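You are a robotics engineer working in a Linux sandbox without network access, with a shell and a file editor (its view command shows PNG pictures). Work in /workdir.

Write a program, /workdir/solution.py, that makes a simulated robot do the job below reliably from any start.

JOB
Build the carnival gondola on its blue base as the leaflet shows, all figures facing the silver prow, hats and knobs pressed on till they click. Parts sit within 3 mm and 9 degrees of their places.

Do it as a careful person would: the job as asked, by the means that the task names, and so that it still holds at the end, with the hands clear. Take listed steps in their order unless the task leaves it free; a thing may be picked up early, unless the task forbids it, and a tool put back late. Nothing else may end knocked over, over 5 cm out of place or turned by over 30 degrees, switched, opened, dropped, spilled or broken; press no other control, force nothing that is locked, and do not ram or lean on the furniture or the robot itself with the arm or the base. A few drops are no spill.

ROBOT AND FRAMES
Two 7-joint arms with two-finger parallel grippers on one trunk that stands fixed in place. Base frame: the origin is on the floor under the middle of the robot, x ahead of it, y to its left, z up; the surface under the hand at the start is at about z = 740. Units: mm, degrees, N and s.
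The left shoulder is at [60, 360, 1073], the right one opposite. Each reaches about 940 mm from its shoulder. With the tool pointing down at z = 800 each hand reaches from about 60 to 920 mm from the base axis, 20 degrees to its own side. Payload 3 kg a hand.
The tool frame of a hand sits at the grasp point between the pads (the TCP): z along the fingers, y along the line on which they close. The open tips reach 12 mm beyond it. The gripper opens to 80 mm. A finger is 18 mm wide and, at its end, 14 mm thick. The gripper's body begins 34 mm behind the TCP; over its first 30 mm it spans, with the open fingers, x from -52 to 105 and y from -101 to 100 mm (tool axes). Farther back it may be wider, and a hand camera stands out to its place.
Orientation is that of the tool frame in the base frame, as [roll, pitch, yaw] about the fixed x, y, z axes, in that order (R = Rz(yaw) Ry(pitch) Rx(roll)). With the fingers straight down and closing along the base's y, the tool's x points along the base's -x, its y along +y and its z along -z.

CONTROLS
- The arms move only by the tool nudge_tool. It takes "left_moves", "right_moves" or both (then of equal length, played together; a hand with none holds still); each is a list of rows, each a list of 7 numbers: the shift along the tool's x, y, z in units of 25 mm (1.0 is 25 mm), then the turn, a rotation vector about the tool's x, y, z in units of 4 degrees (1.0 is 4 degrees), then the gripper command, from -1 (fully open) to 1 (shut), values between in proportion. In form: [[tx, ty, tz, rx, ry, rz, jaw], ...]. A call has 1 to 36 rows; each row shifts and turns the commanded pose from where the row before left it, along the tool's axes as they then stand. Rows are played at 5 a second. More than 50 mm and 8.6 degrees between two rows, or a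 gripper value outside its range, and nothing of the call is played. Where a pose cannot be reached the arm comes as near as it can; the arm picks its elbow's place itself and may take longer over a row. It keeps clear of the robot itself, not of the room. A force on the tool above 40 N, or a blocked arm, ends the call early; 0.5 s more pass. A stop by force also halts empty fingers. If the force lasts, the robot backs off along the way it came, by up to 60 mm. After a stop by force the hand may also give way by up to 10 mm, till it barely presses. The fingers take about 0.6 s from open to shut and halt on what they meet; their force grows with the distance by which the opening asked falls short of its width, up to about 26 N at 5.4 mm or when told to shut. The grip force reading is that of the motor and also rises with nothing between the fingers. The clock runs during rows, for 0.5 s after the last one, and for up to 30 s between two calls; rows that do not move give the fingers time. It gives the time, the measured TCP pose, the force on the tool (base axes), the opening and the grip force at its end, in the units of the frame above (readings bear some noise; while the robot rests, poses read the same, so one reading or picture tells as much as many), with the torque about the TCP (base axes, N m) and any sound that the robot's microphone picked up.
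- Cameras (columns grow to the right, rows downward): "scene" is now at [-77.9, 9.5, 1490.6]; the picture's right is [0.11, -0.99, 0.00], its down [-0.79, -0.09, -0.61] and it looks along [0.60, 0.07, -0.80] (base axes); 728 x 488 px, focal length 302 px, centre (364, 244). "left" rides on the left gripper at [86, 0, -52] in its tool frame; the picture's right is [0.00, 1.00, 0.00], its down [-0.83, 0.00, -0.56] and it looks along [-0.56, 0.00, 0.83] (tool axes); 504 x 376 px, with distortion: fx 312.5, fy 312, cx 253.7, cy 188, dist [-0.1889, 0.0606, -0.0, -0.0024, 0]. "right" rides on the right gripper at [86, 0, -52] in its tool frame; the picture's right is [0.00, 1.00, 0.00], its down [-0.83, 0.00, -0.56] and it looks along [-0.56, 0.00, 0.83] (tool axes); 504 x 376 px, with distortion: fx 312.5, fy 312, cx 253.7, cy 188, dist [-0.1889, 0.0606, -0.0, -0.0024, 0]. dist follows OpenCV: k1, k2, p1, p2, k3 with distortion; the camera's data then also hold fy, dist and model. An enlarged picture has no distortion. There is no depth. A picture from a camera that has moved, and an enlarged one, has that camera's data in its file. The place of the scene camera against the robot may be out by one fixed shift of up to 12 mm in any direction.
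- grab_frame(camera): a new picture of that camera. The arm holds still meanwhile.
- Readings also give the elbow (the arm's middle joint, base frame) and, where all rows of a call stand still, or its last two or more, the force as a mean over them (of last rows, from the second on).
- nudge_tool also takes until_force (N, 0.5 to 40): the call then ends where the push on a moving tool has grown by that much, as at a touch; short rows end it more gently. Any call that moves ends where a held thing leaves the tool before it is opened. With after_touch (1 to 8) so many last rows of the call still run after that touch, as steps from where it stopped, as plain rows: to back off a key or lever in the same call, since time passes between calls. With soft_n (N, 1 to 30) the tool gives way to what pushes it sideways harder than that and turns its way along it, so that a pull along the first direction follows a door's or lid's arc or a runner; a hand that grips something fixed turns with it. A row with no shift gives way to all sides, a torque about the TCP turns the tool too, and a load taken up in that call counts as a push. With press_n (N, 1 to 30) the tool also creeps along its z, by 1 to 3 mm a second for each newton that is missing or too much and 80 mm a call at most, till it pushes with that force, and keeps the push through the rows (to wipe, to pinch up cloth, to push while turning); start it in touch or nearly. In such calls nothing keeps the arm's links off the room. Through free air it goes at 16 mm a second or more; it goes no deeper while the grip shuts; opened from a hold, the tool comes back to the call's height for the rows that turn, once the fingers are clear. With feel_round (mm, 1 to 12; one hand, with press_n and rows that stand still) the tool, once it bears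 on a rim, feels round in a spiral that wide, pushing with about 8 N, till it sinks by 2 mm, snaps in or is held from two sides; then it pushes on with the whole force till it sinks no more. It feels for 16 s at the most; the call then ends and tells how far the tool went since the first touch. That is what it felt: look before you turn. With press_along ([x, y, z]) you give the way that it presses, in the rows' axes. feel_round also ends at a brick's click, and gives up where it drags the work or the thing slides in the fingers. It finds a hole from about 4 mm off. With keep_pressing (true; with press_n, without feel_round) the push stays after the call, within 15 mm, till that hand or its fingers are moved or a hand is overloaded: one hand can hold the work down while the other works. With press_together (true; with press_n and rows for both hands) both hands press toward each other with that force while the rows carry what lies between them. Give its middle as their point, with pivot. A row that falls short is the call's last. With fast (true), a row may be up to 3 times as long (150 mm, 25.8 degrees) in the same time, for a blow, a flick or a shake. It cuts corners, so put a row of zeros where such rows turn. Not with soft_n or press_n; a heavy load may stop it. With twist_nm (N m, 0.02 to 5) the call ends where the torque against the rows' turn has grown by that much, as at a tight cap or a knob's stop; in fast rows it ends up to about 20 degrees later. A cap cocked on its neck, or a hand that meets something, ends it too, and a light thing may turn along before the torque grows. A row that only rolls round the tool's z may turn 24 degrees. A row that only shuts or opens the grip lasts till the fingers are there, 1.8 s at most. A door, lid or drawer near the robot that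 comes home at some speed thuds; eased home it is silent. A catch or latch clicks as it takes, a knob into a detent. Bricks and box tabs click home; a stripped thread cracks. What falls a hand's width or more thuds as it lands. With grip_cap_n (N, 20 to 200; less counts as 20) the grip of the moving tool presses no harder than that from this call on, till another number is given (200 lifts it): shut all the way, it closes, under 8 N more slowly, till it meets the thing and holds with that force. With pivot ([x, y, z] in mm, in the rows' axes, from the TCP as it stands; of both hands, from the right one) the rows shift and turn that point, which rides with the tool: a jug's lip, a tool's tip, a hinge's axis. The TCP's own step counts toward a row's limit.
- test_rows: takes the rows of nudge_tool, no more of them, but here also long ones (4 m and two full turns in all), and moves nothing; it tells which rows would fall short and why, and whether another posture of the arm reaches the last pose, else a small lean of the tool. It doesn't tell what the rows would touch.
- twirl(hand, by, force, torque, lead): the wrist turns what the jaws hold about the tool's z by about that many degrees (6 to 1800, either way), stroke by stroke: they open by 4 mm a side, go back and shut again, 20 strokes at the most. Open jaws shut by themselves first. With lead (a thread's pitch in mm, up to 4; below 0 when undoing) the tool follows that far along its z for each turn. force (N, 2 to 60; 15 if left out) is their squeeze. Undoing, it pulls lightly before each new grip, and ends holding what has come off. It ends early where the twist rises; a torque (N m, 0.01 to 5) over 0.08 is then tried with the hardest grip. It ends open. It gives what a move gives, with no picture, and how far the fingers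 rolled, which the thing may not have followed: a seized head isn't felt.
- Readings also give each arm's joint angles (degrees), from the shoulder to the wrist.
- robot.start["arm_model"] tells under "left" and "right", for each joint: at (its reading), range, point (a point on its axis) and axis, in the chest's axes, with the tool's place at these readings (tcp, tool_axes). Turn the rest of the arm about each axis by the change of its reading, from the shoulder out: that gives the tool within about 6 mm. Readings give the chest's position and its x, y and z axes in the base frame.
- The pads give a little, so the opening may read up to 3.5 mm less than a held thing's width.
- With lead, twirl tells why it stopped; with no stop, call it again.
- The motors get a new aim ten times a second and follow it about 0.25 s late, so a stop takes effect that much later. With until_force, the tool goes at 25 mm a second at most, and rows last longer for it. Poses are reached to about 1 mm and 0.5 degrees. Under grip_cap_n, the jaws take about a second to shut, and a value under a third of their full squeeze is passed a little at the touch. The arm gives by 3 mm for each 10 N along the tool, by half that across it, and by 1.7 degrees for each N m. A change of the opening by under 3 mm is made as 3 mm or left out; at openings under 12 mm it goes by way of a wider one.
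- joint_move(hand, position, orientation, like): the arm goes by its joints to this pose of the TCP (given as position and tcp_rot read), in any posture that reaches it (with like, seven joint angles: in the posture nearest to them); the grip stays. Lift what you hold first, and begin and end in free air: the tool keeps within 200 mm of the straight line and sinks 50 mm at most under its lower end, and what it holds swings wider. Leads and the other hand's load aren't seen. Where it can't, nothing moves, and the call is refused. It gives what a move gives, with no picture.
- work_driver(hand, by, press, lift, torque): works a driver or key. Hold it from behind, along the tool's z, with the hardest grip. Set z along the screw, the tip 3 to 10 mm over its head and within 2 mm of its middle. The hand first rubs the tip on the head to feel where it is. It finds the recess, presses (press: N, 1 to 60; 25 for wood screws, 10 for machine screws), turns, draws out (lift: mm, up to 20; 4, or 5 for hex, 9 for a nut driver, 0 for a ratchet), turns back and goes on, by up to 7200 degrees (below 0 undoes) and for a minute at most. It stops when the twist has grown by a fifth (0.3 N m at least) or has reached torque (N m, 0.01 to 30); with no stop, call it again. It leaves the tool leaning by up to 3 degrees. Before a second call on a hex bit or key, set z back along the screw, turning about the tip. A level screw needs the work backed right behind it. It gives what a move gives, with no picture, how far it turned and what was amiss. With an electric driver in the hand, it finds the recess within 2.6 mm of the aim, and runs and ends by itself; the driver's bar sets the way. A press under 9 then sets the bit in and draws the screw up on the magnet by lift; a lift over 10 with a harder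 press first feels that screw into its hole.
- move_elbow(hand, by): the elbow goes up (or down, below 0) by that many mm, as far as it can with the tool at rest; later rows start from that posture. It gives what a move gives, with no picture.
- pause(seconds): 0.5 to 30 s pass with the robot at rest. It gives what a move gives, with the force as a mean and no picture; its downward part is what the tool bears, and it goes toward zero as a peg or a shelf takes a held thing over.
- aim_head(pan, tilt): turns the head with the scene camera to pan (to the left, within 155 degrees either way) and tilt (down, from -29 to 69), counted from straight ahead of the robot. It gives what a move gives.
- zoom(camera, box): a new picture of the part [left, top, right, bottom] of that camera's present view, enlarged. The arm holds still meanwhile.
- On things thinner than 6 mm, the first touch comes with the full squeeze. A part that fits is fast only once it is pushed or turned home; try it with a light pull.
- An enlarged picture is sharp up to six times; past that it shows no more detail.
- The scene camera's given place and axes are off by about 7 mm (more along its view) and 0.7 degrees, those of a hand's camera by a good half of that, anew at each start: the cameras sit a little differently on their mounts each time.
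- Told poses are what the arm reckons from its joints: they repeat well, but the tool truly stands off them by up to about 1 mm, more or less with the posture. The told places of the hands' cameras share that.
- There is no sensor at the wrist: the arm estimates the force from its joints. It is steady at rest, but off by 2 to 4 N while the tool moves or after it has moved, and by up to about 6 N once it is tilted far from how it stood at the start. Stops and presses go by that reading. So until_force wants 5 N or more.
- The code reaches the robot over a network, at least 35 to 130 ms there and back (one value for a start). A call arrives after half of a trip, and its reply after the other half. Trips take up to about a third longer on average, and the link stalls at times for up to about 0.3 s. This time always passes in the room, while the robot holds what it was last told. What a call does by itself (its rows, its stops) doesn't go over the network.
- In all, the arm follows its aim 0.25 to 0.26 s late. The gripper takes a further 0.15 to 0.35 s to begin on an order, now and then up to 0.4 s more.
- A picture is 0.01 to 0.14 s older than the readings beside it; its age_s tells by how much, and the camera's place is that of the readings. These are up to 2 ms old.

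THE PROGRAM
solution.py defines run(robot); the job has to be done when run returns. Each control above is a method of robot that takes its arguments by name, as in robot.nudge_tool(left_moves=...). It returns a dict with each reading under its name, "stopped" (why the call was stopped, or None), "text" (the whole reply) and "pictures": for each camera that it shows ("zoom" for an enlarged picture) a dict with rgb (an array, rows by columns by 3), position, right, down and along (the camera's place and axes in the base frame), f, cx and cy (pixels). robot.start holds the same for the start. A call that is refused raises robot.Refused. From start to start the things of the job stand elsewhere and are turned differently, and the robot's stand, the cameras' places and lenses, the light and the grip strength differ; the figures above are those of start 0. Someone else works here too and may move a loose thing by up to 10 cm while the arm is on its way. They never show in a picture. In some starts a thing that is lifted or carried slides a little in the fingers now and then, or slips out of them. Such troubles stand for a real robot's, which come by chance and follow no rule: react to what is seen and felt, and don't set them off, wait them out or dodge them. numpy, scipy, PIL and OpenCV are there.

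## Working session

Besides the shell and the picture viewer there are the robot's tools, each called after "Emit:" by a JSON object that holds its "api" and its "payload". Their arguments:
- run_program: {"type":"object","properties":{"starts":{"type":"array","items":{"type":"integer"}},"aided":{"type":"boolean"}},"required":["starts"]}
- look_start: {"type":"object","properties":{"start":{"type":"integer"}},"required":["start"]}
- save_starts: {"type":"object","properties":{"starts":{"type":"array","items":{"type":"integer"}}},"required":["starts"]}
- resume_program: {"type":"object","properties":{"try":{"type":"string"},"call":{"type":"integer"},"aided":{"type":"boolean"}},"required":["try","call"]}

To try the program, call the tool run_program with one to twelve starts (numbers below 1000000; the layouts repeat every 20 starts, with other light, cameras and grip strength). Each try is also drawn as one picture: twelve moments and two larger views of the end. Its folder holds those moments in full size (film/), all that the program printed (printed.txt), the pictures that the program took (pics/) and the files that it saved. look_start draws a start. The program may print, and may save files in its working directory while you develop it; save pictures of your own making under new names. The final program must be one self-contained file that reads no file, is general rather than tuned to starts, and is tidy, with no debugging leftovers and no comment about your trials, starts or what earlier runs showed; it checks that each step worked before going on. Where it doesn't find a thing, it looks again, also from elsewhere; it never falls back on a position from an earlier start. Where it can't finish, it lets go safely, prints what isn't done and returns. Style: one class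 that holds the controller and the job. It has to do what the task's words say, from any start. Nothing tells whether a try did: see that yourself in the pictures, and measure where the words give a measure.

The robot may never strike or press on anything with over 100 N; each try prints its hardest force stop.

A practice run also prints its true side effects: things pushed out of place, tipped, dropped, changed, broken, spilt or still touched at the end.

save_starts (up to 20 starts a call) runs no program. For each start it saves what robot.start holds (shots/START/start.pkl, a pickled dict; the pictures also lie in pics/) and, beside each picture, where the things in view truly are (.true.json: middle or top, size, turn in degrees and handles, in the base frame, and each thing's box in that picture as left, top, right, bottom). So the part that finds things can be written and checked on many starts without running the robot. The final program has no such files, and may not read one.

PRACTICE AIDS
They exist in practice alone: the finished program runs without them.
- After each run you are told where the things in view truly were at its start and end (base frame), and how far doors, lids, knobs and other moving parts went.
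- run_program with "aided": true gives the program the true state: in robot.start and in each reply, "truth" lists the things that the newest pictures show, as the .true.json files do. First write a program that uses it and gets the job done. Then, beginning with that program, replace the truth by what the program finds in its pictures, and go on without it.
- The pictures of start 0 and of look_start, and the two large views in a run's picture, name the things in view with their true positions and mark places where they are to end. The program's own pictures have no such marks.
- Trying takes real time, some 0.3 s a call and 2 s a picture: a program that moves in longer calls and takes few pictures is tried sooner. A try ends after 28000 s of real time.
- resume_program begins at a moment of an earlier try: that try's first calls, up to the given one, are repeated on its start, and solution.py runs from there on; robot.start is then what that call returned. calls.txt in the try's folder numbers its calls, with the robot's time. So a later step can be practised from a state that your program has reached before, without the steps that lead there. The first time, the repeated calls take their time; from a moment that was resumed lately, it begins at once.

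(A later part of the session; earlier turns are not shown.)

```bash
cd /workdir && cat build.sh && ./build.sh && wc solution.py && python -m pyflakes solution.py; awk 'length>120' solution.py | wc -l
```

```text
#!/bin/sh
# build.sh            : final build (lines ending in #D are dropped)
# build.sh dev/..py   : dev build
cd /workdir
if [ $# = 0 ]; then cat src/*.py | grep -v '#D$' > solution.py; else cat src/*.py "$@" > solution.py; fi
python -c "import ast;ast.parse(open('solution.py').read())"; wc -l solution.py
2171 solution.py
  2171  13786 112460 solution.py
40
python3.13: No module named pyflakes
```

```bash
cd /workdir; ls runs | tail -20
```

```text
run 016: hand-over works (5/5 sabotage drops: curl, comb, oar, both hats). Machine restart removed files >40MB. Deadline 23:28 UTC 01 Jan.
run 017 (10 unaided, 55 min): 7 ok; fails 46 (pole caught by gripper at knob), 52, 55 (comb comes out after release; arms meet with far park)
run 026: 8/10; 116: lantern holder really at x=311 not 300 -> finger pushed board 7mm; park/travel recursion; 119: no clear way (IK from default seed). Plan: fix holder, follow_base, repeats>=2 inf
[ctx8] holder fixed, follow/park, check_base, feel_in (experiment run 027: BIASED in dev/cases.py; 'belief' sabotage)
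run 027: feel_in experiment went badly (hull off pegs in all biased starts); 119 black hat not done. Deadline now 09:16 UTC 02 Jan
feel_round REJECTED (tips hull off pegs). TODO: parent check in insert, riders, re-seat hull, black hat between base and leaflet (027_start119) no grip
added: parent check in size_up, riders, add_all loop, fine leans in plan_clear, brim pinches; dev/mc.py (grip Monte-Carlo), t.py staged(name). run 028 = bias/hull sabotage tests
026_start117
026_start118
026_start119
026_start120
026_start131
026_start132
026_start133
027_start116
027_start119
027_start139
027_start141
027_start142
027_start143
027_start144
028_start119
028_start141
028_start142
028_start143
028_start145
028_start146
```

```bash
cd /workdir && wc src/*.py && cat src/1_geom.py src/2_models.py
```

```text
   196    965   7318 src/1_geom.py
   219   1603  11261 src/2_models.py
   201   1225   9995 src/3_vision.py
   363   2347  18367 src/3b_search.py
   221   1458  11322 src/4_arm.py
   992   6419  56500 src/6_job.py
  2192  14017 114763 total
"""Builds the carnival gondola with two arms.

Every part has a mesh. Parts are found, and measured in the fingers and over their seats, by fitting
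these meshes to the edges in the pictures. Poses are 4 x 4 matrices, lengths are in mm. A part's frame
has its origin at the middle of its foot, z up and x toward the prow.
"""
import copy
import functools
import itertools
from types import SimpleNamespace as Record

import cv2
import numpy as np
from scipy.linalg import block_diag
from scipy.spatial import ConvexHull, KDTree
from scipy.spatial.transform import Rotation

# ---------------------------------------------------------------------------------------- geometry

UP = np.array([0.0, 0.0, 1.0])


def unit(v):
    v = np.asarray(v, float)
    return v / np.maximum(np.linalg.norm(v, axis=-1, keepdims=True), 1e-12)


def frame(rotation=np.eye(3), origin=(0, 0, 0)):
    pose = np.eye(4)
    pose[:3, :3], pose[:3, 3] = rotation, origin
    return pose


def shift(x=0.0, y=0.0, z=0.0):
    return frame(origin=(x, y, z))


def spin(vector):
    """The rotation matrix of a rotation vector in radians."""
    return cv2.Rodrigues(np.asarray(vector, float))[0]


def turn(x=0.0, y=0.0, z=0.0):
    return frame(spin(np.radians([x, y, z])))


def inv(pose):
    return frame(pose[:3, :3].T, -pose[:3, :3].T @ pose[:3, 3])


def apply(pose, points):
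    return np.asarray(points, float) @ pose[:3, :3].T + pose[:3, 3]


def turn_between(a, b):
    """The rotation vector, in a's axes and in radians, that leads from a to b."""
    return Rotation.from_matrix(a[:3, :3].T @ b[:3, :3]).as_rotvec()


def angle(u, v):
    return np.degrees(np.arccos(np.clip(unit(u) @ unit(v), -1, 1)))


def gap(a, b):
    """The distance and the angle between two poses."""
    cosine = (np.trace(a[:3, :3].T @ b[:3, :3]) - 1) / 2
    return np.linalg.norm(a[:3, 3] - b[:3, 3]), np.degrees(np.arccos(np.clip(cosine, -1, 1)))


def line(a, b, mm, degrees):
    """Poses on the straight way from a (left out) to b, no farther apart than given."""
    distance, rotation = gap(a, b)
    count = max(1, int(np.ceil(max(distance / mm, rotation / degrees) - 1e-6)))
    vector = turn_between(a, b)
    return [frame(a[:3, :3] @ spin(vector * s), a[:3, 3] + (b[:3, 3] - a[:3, 3]) * s)
            for s in np.arange(1, count + 1) / count]


def twisted(pose, twist, centre):
    """The pose, turned about a centre by twist[3:] and shifted by twist[:3]."""
    rotation = spin(twist[3:])
    return frame(rotation, centre - rotation @ centre + twist[:3]) @ pose


# ------------------------------------------------------------------------------------------ meshes
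# A shell is a list of (triangle, paint); triangles run counter-clockwise as seen from outside.


def cross2(a, b):
    return a[..., 0] * b[..., 1] - a[..., 1] * b[..., 0]


def cap(outline, paint):
    """Fills a flat outline by clipping its ears."""
    points = np.asarray(outline, float)
    normal = np.cross(points, np.roll(points, -1, 0)).sum(0)
    if np.linalg.norm(normal) < 1e-9:
        return []
    along = unit(points[1] - points[0])
    flat = points @ np.array([along, np.cross(unit(normal), along)]).T
    left, shell = list(range(len(points))), []
    while len(left) > 2:
        for i in range(len(left)):
            ear = [left[i - 2], left[i - 1], left[i]]
            a, b, c = flat[ear]
            rest = flat[[k for k in left if k not in ear]]
            sides = [cross2(q - p, rest - p) > -1e-9 for p, q in ((a, b), (b, c), (c, a))]
            if cross2(b - a, c - b) > 1e-9 and not np.all(sides, 0).any():
                break
        shell.append((points[ear], paint))
        left.remove(ear[1])
    return shell


def loft(rings, paint, closed=True):
    """Skins rings of equal length, from the lowest up. paint is a name or a function of the place."""
    rings = np.asarray(rings, float)
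    paint_at = paint if callable(paint) else lambda point: paint
    shell = []
    for low, high in zip(rings, rings[1:]):
        for i in range(len(low)):
            quad = np.array([low[i - 1], low[i], high[i], high[i - 1]])
            shell += [(quad[corners], paint_at(quad.mean(0))) for corners in ([0, 1, 2], [0, 2, 3])]
    if closed:
        shell += cap(rings[0][::-1], paint_at(rings[0].mean(0))) + cap(rings[-1], paint_at(rings[-1].mean(0)))
    return shell


def circle(radius, z, x=0.0, y=0.0, sides=24):
    turns = np.arange(sides) * 2 * np.pi / sides
    return np.c_[x + radius * np.cos(turns), y + radius * np.sin(turns), np.full(sides, z)]


def oblong(length, width, z, x=0.0, y=0.0):
    return np.array([[x + i * length / 2, y + j * width / 2, z] for i, j in ((1, 1), (-1, 1), (-1, -1), (1, -1))])


def lathe(profile, paint, x=0.0, y=0.0):
    return loft([circle(radius, z, x, y) for radius, z in profile], paint)


def post(profile, paint, x=0.0, y=0.0):
    return loft([oblong(length, width, z, x, y) for length, width, z in profile], paint)


def block(length, width, low, high, paint, x=0.0, y=0.0):
    return post([(length, width, low), (length, width, high)], paint, x, y)


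def placed(pose, shell):
    return [(apply(pose, triangle), paint) for triangle, paint in shell]


def plate(outline, thickness, paint):
    """An upright plate whose outline is given counter-clockwise as (x, z)."""
    rings = [[(x, y, z) for x, z in outline] for y in (thickness / 2, -thickness / 2)]
    return loft(rings, paint)


def opening(outline):
    """The mouth of a hole, as a dark patch on the face it is cut in."""
    return cap(np.asarray(outline) + 0.01 * UP, "hole")


def socket(outline):
    """The mouth of a hole in the foot of a part."""
    return cap(outline[::-1] - 0.01 * UP, "hole")


def mesh(shell, spacing=2.0):
    """Indexes a shell: its edges with the faces beside them, and points strewn over its surface."""
    triangles = np.array([triangle for triangle, _ in shell])
    normals = np.cross(triangles[:, 1] - triangles[:, 0], triangles[:, 2] - triangles[:, 0])
    areas = np.linalg.norm(normals, axis=1) / 2
    real = areas > 1e-7
    triangles, normals, areas = triangles[real], unit(normals[real]), areas[real]
    paints = np.array([paint for _, paint in shell])[real]
    corners, faces = np.unique(triangles.reshape(-1, 3).round(5) + 0.0, axis=0, return_inverse=True)
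    faces = faces.reshape(-1, 3)
    beside = {}
    for face, (a, b, c) in enumerate(faces):
        for edge in ((a, b), (b, c), (c, a)):
            beside.setdefault((min(edge), max(edge)), []).append(face)
    sides = np.array([(pair[0], pair[-1]) for pair in beside.values()])
    one, other = sides.T
    sharp = (one == other) | (paints[one] != paints[other]) | ((normals[one] * normals[other]).sum(1) < 0.62)
    random = np.random.default_rng(0)
    count = int(areas.sum() / spacing ** 2)
    strewn = np.searchsorted(np.cumsum(areas), (random.permutation(count) + 0.5) / count * areas.sum())
    skin = np.einsum("nk,nkd->nd", random.dirichlet([1, 1, 1], count), triangles[strewn])
    middle = (corners.min(0) + corners.max(0)) / 2
    return Record(corners=corners, faces=faces, normals=normals, paints=paints, edges=np.array(list(beside)),
                  sides=sides, sharp=sharp, skin=skin, skin_faces=strewn, middle=middle,
                  radius=np.linalg.norm(corners - middle, axis=1).max())


# ------------------------------------------------------------------------------------------- parts


def ball(radius, z, low, high, paint):
    return lathe([(radius * np.cos(a), z + radius * np.sin(a)) for a in np.radians(np.linspace(low, high, 8))], paint)


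def square_peg(low, x):
    return post([(6, 6, low), (6, 6, low + 8.5), (4, 4, low + 10)], "wood", x)


def round_peg(radius, low, high, x=0.0, y=0.0):
    return lathe([(radius, low), (radius, high - 1.5), (radius - 1, high)], "wood", x, y)


def tabbed(length, outline, paint):
    """A plate with a chamfered tab at its foot."""
    return (plate([(-length / 2, 1.5), (length / 2, 1.5)] + outline, 4, paint)
            + post([(length - 2, 2, 0), (length, 4, 1.49)], paint))


def base_shell():
    holes = [circle(5.75, 0, -35, 47), circle(5.75, 0, 40, 47), oblong(16.4, 4.5, 0, -140, -46)]
    return (block(350, 130, -16, 0, "water") + sum(map(opening, holes), [])
            + round_peg(3, 0, 8, -72, -8) + round_peg(4.5, 0, 8, 72, -8))


def board_shell():
    """The board with the strips that hold the base and with the holders, in the frame of the base."""
    shell = block(820, 320, -27, -16, "wood", 0, -75)
    for side in (-1, 1):
        shell += block(120, 10, -16, -10, "wood", 0, 71 * side) + block(10, 80, -16, -10, "wood", 181 * side)
    return shell + sum((block(38, 22, -16, 1, "wood", x, y) for x, y in HOLDERS.values()), [])


def hull_shell():
    stations = [0, 30, 60, 88, 110, 128, 141, 150]
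    beams = [24.9, 24.6, 22.9, 19.4, 15.1, 10.4, 6.2, 2.9]
    decks = [24, 24.2, 25.6, 28.7, 32.5, 36.6, 40.2, 43]
    keels = [0, 0, 0, 0, 4.7, 13.8, 22.9, 30.5]

    def section(x, floor=None):
        beam, deck, keel = (np.interp(abs(x), stations, values) for values in (beams, decks, keels))
        well = 17 if abs(x) < 55 else 0.6 * beam
        side = [(0.72 * beam, keel), (beam + 0.55, deck - 1), (beam, deck), (well, deck), (well, floor or deck)]
        return [(x, y, z) for y, z in side] + [(x, -y, z) for y, z in side[::-1]]

    def mouth(length, width, x):
        return opening([(u, v, np.interp(abs(u), stations, decks)) for u, v, _ in oblong(length, width, 0, x)])

    def paint(point):
        return "trim" if abs(point[1]) > np.interp(abs(point[0]), stations, beams) + 0.1 else "black"

    ends = [52] + stations[2:]
    sections = ([section(-x) for x in ends[::-1]] + [section(x, 8) for x in (-52, -30, 0, 30, 52)]
                + [section(x) for x in ends])
    return (loft(sections, paint) + mouth(14.5, 4.5, -119) + mouth(14.5, 4.5, 119) + mouth(6.6, 6.6, 85)
            + block(24, 24, 24, 31, "red", -80) + square_peg(31, -80) + block(4, 34, 8, 14, "black", -19)
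            + cap(oblong(69, 34, 8.02, 17.5), "red") + square_peg(8, 28))


def comb_shell():
    teeth = [(x, z + 5 * k) for k in range(6) for x, z in ((9, 22), (19, 22.6), (19, 25), (9, 25))]
    return tabbed(14, [(7, 14), *teeth, (10, 53), (24, 55), (25, 64), (19, 72), (8, 76), (-2, 74), (-6, 68), (0, 63),
                       (1, 56), (0, 47), (-8, 46), (-8, 43.5), (0, 42), (-1, 26), (-7, 14)], "silver")


def curl_shell():
    def spoke(degrees):
        return np.array([np.cos(np.radians(degrees)), np.sin(np.radians(degrees))])

    def spiral(degrees, out):
        share = (180 - degrees) / 270
        return [1.5, 43.9] + (11.05 - 2.55 * share - 1.25 * share ** 2 + out) * spoke(degrees)

    turns = np.linspace(160, -80, 13)
    return tabbed(14, [(7, 14), (1.25, 22.8), (-6.9, 43.8), *(spiral(a, -2.87) for a in turns),
                       *(spiral(-80, 0) + 2.87 * spoke(a) for a in (145, 190, 235)),
                       *(spiral(a, 2.87) for a in turns[::-1]), (-12.5, 43), (-5.55, 24.8), (-7, 14)], "gold")


def oar_shell():
    return tabbed(16, [(8, 13), (9, 13), (21, 35.2), (60.3, 81.1), (60.6, 83.8), (58.6, 86), (55.7, 85), (17.7, 40.6),
                       (16.6, 40.6), (-9, 13), (-8, 13)], "oak")


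def seat_shell():
    return (post([(28, 31.3, 0), (30, 33.3, 1.3), (30, 33.3, 12)], "red") + square_peg(12, 3)
            + block(5.7, 32.9, 12, 40.2, "red", -12.2) + block(5.8, 33.4, 40.2, 42.7, "gold", -12.2))


def lantern_shell():
    return (post([(4, 4, 0), (6, 6, 1.5), (6, 6, 27)], "gold")
            + lathe([(6.8, 27), (6.8, 28.3), (6.5, 28.3), (6.5, 40.2), (7.45, 40.2), (7.45, 41.8), (1.3, 47.6)], "gold"))


def figure_shell(dress, mask, crown):
    def band(low, high, start, end, paint):
        rings = [[apply(shift(z=37) @ turn(z=a) @ turn(y=-rise), [radius, 0, 0])
                  for radius, way in ((8.9, 1), (8.4, -1)) for a in np.linspace(start, end, 11)[::way]]
                 for rise in np.linspace(low, high, 1 + round((high - low) / 16))]
        return loft(rings, paint)

    shell = lathe([(9.3, 0), (10, 1), (9.93, 13), (8.8, 24), (7.3, 27.9), (4.5, 30)], dress)
    for y in (-3.25, 3.25):
        shell += placed(shift(0, y, 38.4) @ turn(y=90), loft([circle(1, z, sides=8) for z in (7.4, 8.5)], "black"))
    return (shell + ball(8.55, 37, -60, 61, "skin") + band(-38, 50.3, 80, 280, "hair")
            + (band(-9.5, 26.6, -70, 70, mask) if mask else []) + crown)


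def straw_hat_shell():
    return lathe([(13, 0), (13, 1.5), (7.5, 1.5), (7.5, 4.85), (7.5, 9.3), (6.9, 10)],
                 lambda point: "red" if 2 < point[2] < 4.85 else "straw") + socket(circle(3.3, 0))


def black_hat_shell():
    brim = [apply(turn(z=corner) @ shift(13.4) @ turn(z=a), [2.4, 0, 0])
            for corner in (0, 120, 240) for a in (-60, -20, 20, 60)]
    return (loft([brim, brim + 5 * UP], "black") + lathe([(6.45, 5), (6.45, 8.9), (4.95, 10.9)], "black")
            + socket(circle(3.3, 0)))


def pole_shell(stripes):
    def paint(point):
        return "bare" if point[2] < 15 else stripes if point[2] < 104 else "white"

    return lathe([(4.5, 0), (5.5, 1.5), (5.5, 14), (5.5, 104.5)], paint) + round_peg(2.2, 104.5, 110)


def knob_shell():
    return (lathe([(5.95, 0), (6.95, 1), (6.95, 9), (5.5, 12.4), (2.5, 15), (0.6, 17.9)], "gold")
            + socket(circle(3.3, 0)))


def finger_shell():
    """One finger, with its pad on the plane y = 0."""
    def sections(rows):
        return [oblong(2 * half, outer - inner, z, 0, (inner + outer) / 2) for half, inner, outer, z in rows]

    return (loft(sections([(8.8, -0.05, 9.39, -5.02), (8.61, -0.05, 9.48, 10.28)]), "black")
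            + loft(sections([(10.48, 17.39, 25.11, -22), (8.8, 7.76, 15.43, -5.02), (8.8, 9.4, 14.34, -5.01),
                             (8.61, 9.49, 14.26, 10.28)]), "white")
            + loft(sections([(8.5, 0, 14, 10.3), (6.5, 0, 14, 12)]), "plain")
            + loft(sections([(10.5, 17.4, 26, -34), (10.5, 17.4, 26, -22.1)]), "plain"))


def palm_shell():
    """The gripper's body with its camera and the wrist's last link."""
    return (block(40, 202, -100, -34, "plain") + block(62, 64, -107, -88, "plain")
            + block(26, 32, -80, -45, "plain", -39) + block(60, 14, -95, -64, "plain", 55)
            + placed(shift(92.5, 0, -64.5) @ turn(y=-34), block(25, 25, -12.5, 12.5, "plain"))
            + lathe([(46, -200), (46, -107)], "plain") + block(50, 190, -145, -105, "plain"))


def surroundings_shell():
    """Room that the arms leave to the wall and to other people's work beyond the holders."""
    return (block(2000, 60, -27, 700, "plain", 0, 490) + block(600, 260, -27, 75, "plain", 625, 338)
            + block(220, 230, -27, 20, "plain", 550, 95) + block(300, 500, -27, 70, "plain", 810, -40))


def leaflet_shell():
    """The stand, and on it the sheet with its drawing from above."""
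    sheet = cap(oblong(298, 420, 1, 149), "white") + cap(oblong(52, 137, 2, 48, -126.5), "water")
    return plate([(0, 0), (193, 0), (143, 265), (141, 265)], 420, "plain") + placed(turn(y=-62), sheet)


def grip(point, width, ways, lean, slack=6.0, cost=0.0):
    """Where the middle of the pads goes on a part and how thick it is there. The fingers close level, in one
    of these ways (degrees about z; None for any); the tool may lean so far about that line and sit so much higher."""
    return Record(point=point, width=width, ways=ways, lean=lean, slack=slack, cost=cost)


def kit():
    """The parts in the leaflet's order, each with its seat on its parent, the depth to which it goes in
    and the number of turns about z that look the same."""
    def part(name, shell, parent, seat, depth, symmetry, grips, clicks=False, usual=0.7):
        return Record(name=name, mesh=mesh(shell), pose=None, parent=parent, seat=shift(*seat), depth=depth,
                      symmetry=symmetry, grips=grips, clicks=clicks, usual=usual, views=[], misses=[], searches=0,
                      measured=False, seated=False, clicked=False, done=False)

    def jersey(point):
        return "red stripes" if point[2] > 13 else "white"

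    across, along = (0, 180), (90, 270)
    beam = [grip((x, 0, 19), 50, across, 15, 3, abs(x) / 10) for x in (0, -15, 15, -30, 30)]
    shaft = [grip((x, 0, z), 4, across, 60, 4, x / 40) for x, z in ((7, 24), (27, 49), (38, 61), (49, 73))]
    backrest = [grip((-12.2, 0, 33), 5.7, along, 90, 4), grip((-12.2, 0, 31), 33, across, 90, 4, 0.3),
                grip((-7, 0, 31), 33, across, 90, 7, 1.0)]
    head = [grip((0, 0, 37), 17, None, 90, 4)]
    stem = [grip((0, 0, 85), 11, None, 90, 9)]
    drum = [grip((0, 0, 5.5), 14, None, 90, 7.5)]
    brim = [grip(apply(turn(z=way), (3.3, 0, 9)), 25, (way + 90, way + 270), 0, 3) for way in (0, 120, 240)]
    spike, bun = round_peg(2.2, 44.5, 49.8), ball(3.96, 46.05, -25, 85, "hair")
    return [
        part("hull", hull_shell(), "base", (0, -8, 0), 8, 1, beam, usual=0.52),
        part("curl", curl_shell(), "hull", (-119, 0, 22), 14, 1, [grip((0.5, 0, 46), 4, across, 45)]),
        part("comb", comb_shell(), "hull", (119, 0, 22), 14, 1, [grip((10, 0, 65.5), 4, across, 45, 4)]),
        part("seat", seat_shell(), "hull", (-36.9, 0, 8), 17, 1, backrest),
        part("lantern", lantern_shell(), "hull", (85, 0, 17), 12, 4, [grip((0, 0, 35), 14, None, 90, 7)]),
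        part("gondolier", figure_shell(jersey, None, spike), "hull", (-80, 0, 31), 10, 1, head),
        part("lady", figure_shell("pink", "gold", bun), "seat", (3, 0, 12), 10, 1, head),
        part("gentleman", figure_shell("purple", "white", spike), "hull", (28, 0, 8), 10, 1, head),
        part("straw hat", straw_hat_shell(), "gondolier", (0, 0, 44), 6, ROUND,
             [grip((0, 0, 11), 15, None, 0, 3.5)], True),
        part("black hat", black_hat_shell(), "gentleman", (0, 0, 44), 6, 3, brim, True),
        part("oar", oar_shell(), "base", (-140, -46, -12), 12, 1, shaft),
        part("red pole", pole_shell("red stripes"), "base", (-35, 47, -12.5), 12.5, ROUND, stem, usual=0.57),
        part("blue pole", pole_shell("blue stripes"), "base", (40, 47, -12.5), 12.5, ROUND, stem, usual=0.57),
        part("first knob", knob_shell(), "red pole", (0, 0, 104.5), 5.5, ROUND, drum, True),
        part("second knob", knob_shell(), "blue pole", (0, 0, 104.5), 5.5, ROUND, drum, True),
    ]


ROUND = 24
HOLDERS = {"curl": (240, -10), "comb": (240, 50), "oar": (232, -70), "lantern": (310, 50), "red pole": (345, 0),
           "blue pole": (345, -65)}
FINGER, PALM = mesh(finger_shell(), 3), mesh(palm_shell(), 10)
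```

```bash
cd /workdir && cat src/3_vision.py
```

```text
# ------------------------------------------------------------------------------------------ vision
# A view is a picture with its camera. A body is a mesh with a pose.

TONES = np.array([[1 / 3, 1 / 3, 1 / 3], [1.0, -1.0, 0.0], [0.4, 0.4, -0.8]])  # brightness, redness, yellowness


def make_view(rgb, camera, f, centre, scene=(), **more):
    """scene lists the bodies that may hide things in this view."""
    packed = rgb.tobytes(), rgb.shape
    return Record(rgb=unpacked(*packed), packed=packed, camera=camera, f=f, centre=centre,
                  size=np.array(rgb.shape[1::-1]), scene=scene, **more)


def unpacked(data, shape):
    return np.frombuffer(data, np.uint8).reshape(shape)


@functools.lru_cache(8)
def tones_and_grain(packed):
    tones = cv2.transform(cv2.GaussianBlur(unpacked(*packed).astype(np.float32), (0, 0), 0.8), TONES)
    return tones, np.median(np.linalg.norm(tones[::4, 2:] - tones[::4, :-2], axis=2)) / 2


def told_camera(picture):
    axes = np.transpose([picture["right"], picture["down"], picture["along"]])
    return frame(Rotation.from_matrix(axes).as_matrix(), picture["position"])


def body_at(body, pose):
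    return Record(name=body.name, mesh=body.mesh, pose=pose)


def middle_of(body):
    return apply(body.pose, body.mesh.middle)


def around(body, margin):
    """Points that enclose a body with a margin."""
    return (apply(body.pose, body.mesh.corners)[:, None] + margin * np.r_[np.eye(3), -np.eye(3)]).reshape(-1, 3)


def project(view, points):
    local = apply(inv(view.camera), points)
    return local[..., :2] / np.maximum(local[..., 2:], 1.0) * view.f + view.centre


def in_picture(view, pixels, border=3):
    return np.all((pixels > border) & (pixels < view.size - 1 - border), axis=-1)


def on_level(view, pixels, z):
    """Where the rays through these pixels meet the level z."""
    flat = (np.asarray(pixels, float) - view.centre) / view.f
    rays = np.concatenate([flat, np.ones_like(flat[..., :1])], -1) @ view.camera[:3, :3].T
    return view.camera[:3, 3] + rays * (z - view.camera[2, 3]) / rays[..., 2:]


def hidden(eye, points, bodies, depth=0.7):
    """Which of the points lie behind one of the bodies, as seen from the eye."""
    covered = np.zeros(len(points), bool)
    if not len(points):
        return covered
    ahead = unit(points.mean(0) - eye)
    across = unit(np.cross(ahead, [0.36, 0.8, 0.48]))
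    axes = np.array([across, np.cross(ahead, across), ahead]).T
    local = (points - eye) @ axes
    spots = local[:, :2] / local[:, 2:]
    rays, reach = unit(local), np.linalg.norm(local, axis=1)
    for body in bodies:
        middle = (apply(body.pose, body.mesh.middle) - eye) @ axes
        nearest = rays * np.clip(rays @ middle, 0, reach)[:, None]
        asked = np.flatnonzero(~covered & (np.linalg.norm(nearest - middle, axis=1) < body.mesh.radius))
        if not len(asked):
            continue
        corners = (apply(body.pose, body.mesh.corners) - eye) @ axes
        nearness = 1 / np.maximum(corners[:, 2], 1.0)
        flat, nearness = (corners[:, :2] * nearness[:, None])[body.mesh.faces], nearness[body.mesh.faces]
        area = cross2(flat[:, 1] - flat[:, 0], flat[:, 2] - flat[:, 0])
        front = (area < -1e-12) & (nearness.max(1) < 1)
        flat, nearness, area = flat[front], nearness[front], area[front]
        low, high, (x, y) = flat.min(1), flat.max(1), spots[asked].T[:, :, None]
        point, face = np.nonzero((x > low[:, 0]) & (x < high[:, 0]) & (y > low[:, 1]) & (y < high[:, 1]))
        point = asked[point]
        spokes = flat[face] - spots[point, None]
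        shares = cross2(np.roll(spokes, -1, 1), np.roll(spokes, -2, 1)) / area[face, None]
        before = (shares * nearness[face]).sum(1) * (local[point, 2] - depth) > 1
        covered[point[before & (shares > 1e-4).all(1)]] = True
    return covered


def scene_with(scene, body):
    return [body] + [other for other in scene if other.name != body.name and other.pose is not None]


def outline(view, body, count):
    """Points on the edges of a body that the view should show, their pixels and the edges' normals there."""
    shape, eye = body.mesh, view.camera[:3, 3]
    sight = unit(apply(inv(body.pose), eye) - shape.corners[shape.faces[:, 0]])
    one, other = ((shape.normals * sight).sum(1) > 0)[shape.sides.T]
    drawn = np.all(shape.paints[shape.sides] != "plain", axis=1)
    ends = apply(body.pose, shape.corners[shape.edges[drawn & ((one != other) | (shape.sharp & one))]])
    spans = ends[:, 1] - ends[:, 0]
    lengths = np.linalg.norm(np.cross(spans, unit(ends.mean(1) - eye)), axis=1) + 1e-9
    pixel = max(np.linalg.norm(middle_of(body) - eye) - shape.radius / 2, 80) / view.f
    marks = np.arange(pixel / 2, lengths.sum(), max(2 * pixel, lengths.sum() / 20000))
    edge = np.searchsorted(np.cumsum(lengths), marks)
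    points = ends[edge, 1] - spans[edge] * ((np.cumsum(lengths)[edge] - marks) / lengths[edge])[:, None]
    keep = np.flatnonzero(in_picture(view, project(view, points)))
    keep = keep[np.linspace(0, len(keep) - 1, min(count, len(keep))).astype(int)]
    keep = keep[~hidden(eye, points[keep], scene_with(view.scene, body))]
    pixels = project(view, points[keep])
    tangents = unit(project(view, points[keep] + unit(spans[edge[keep]])) - pixels)
    return points[keep], pixels, tangents[:, ::-1] * [1, -1]


def nearest_edges(view, pixels, normals, reach):
    """How far along each normal the picture has an edge (pixels), and how clear it is (0 to 1)."""
    steps = np.arange(-np.ceil(reach) - 2, np.ceil(reach) + 2.5)
    tangents = normals[:, ::-1] * [1, -1]
    tones, grain = tones_and_grain(view.packed)
    strips = []
    for side in (-3, -1.5, 0, 1.5, 3):
        at = ((pixels + side * tangents)[:, None] + steps[:, None] * normals[:, None]).astype(np.float32)
        strips.append(cv2.remap(tones, at, None, cv2.INTER_LINEAR, borderMode=cv2.BORDER_REPLICATE))
    profile = np.mean(strips, 0)
    slope = np.linalg.norm(profile[:, 2:] - profile[:, :-2], axis=2) / 2
    askew = np.linalg.norm(strips[3] - strips[1], axis=2)[:, 2:-2] / 3
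    before, here, after = slope[:, :-2], slope[:, 1:-1], slope[:, 2:]
    strength = np.maximum(here - askew - 0.5 * grain, 0) * ((here >= before) & (here > after))
    clear = strength / (strength + 0.01 * (profile[:, 2:-2, 0] + 24))
    offsets = steps[2:-2] + np.clip(0.5 * (before - after) / np.minimum(before - 2 * here + after, -1e-9), -0.5, 0.5)
    best = np.argmax(clear * np.exp(-(offsets / reach) ** 2), axis=1)
    rows = np.arange(len(best))
    return offsets[rows, best], clear[rows, best]


def scale_at(view, point):
    """Pixels for each mm."""
    return view.f / apply(inv(view.camera), point)[..., 2]


def edge_equations(view, body, centre, reach):
    """Linear equations for the twist of a body about a centre that lays its edges on the picture's."""
    points, pixels, normals = outline(view, body, 400)
    if len(points) < 4:
        return np.zeros((0, 6)), np.zeros(0), np.zeros(0), 1.0
    scales = scale_at(view, points)
    reach = max(reach * np.median(scales), 1.6)
    offsets, clear = nearest_edges(view, pixels, normals, reach)
    radial = ((pixels - view.centre) * normals).sum(1) / view.f
    pull = np.c_[normals, -radial] @ view.camera[:3, :3].T * scales[:, None]
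    return np.c_[pull, np.cross(points - centre, pull)], offsets, clear, reach


def leeway(mm, degrees):
    """The expected error of a pose, along and about the base axes."""
    return np.r_[np.broadcast_to(mm, 3), np.radians(np.broadcast_to(degrees, 3))]


def fit(views, loose, stands=(), landmarks=lambda view: [], reaches=(2.0, 1.2, 0.7, 0.4, 0.25, 0.25)):
    """Moves bodies and cameras till the meshes lie on the edges in the views.

    loose lists (body, leeway). stands lists (views, leeway) for views whose cameras may move as one,
    and farther along their line of sight. landmarks gives the bodies in a view whose poses are sure.
    Edges are looked for within the reaches (mm).
    """
    bodies = [body for body, _ in loose]
    centre = middle_of((bodies + landmarks(views[0]))[0])
    slots = {id(view): len(loose) + k for k, (group, _) in enumerate(stands) for view in group}
    depths = [np.zeros(6)] * len(loose) + [np.r_[10 * unit(centre - group[0].camera[:3, 3]), 0, 0, 0] for group, _ in stands]
    prior = block_diag(*(np.linalg.inv(np.diag(slack ** 2) + np.outer(depth, depth))
                         for (_, slack), depth in zip([*loose, *stands], depths)))
    sights = [(view, k, body) for view in views for k, body in enumerate(bodies + landmarks(view))]
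    moved = np.zeros(len(prior))
    for reach in reaches:
        rows, offsets, trust, widths = [], [], [], []
        for view, k, body in sights:
            slopes, offset, clear, width = edge_equations(view, body, centre, reach)
            row = np.zeros((len(offset), len(prior) // 6, 6))
            if k < len(loose):
                row[:, k] = slopes
            if id(view) in slots:
                row[:, slots[id(view)]] = -slopes
            rows.append(row.reshape(len(offset), len(prior)))
            offsets.append(offset)
            trust.append(clear ** 2)
            widths.append(np.full(len(offset), width))
        rows, offsets, trust, widths = map(np.concatenate, (rows, offsets, trust, widths))
        step = np.zeros(len(prior))
        for narrowing in (1.0, 0.8, 0.6, 0.5, 0.5):
            weights = 0.5 * trust / (1 + ((offsets - rows @ step) / (narrowing * widths)) ** 2) ** 2
            information = rows.T @ (rows * weights[:, None]) + prior
            step = np.linalg.solve(information, rows.T @ (weights * offsets) - prior @ moved)
        moved += step
        for (body, _), twist in zip(loose, step.reshape(-1, 6)):
            body.pose = twisted(body.pose, twist, centre)
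        for view in views:
            if id(view) in slots:
                view.camera = twisted(view.camera, step.reshape(-1, 6)[slots[id(view)]], centre)
```

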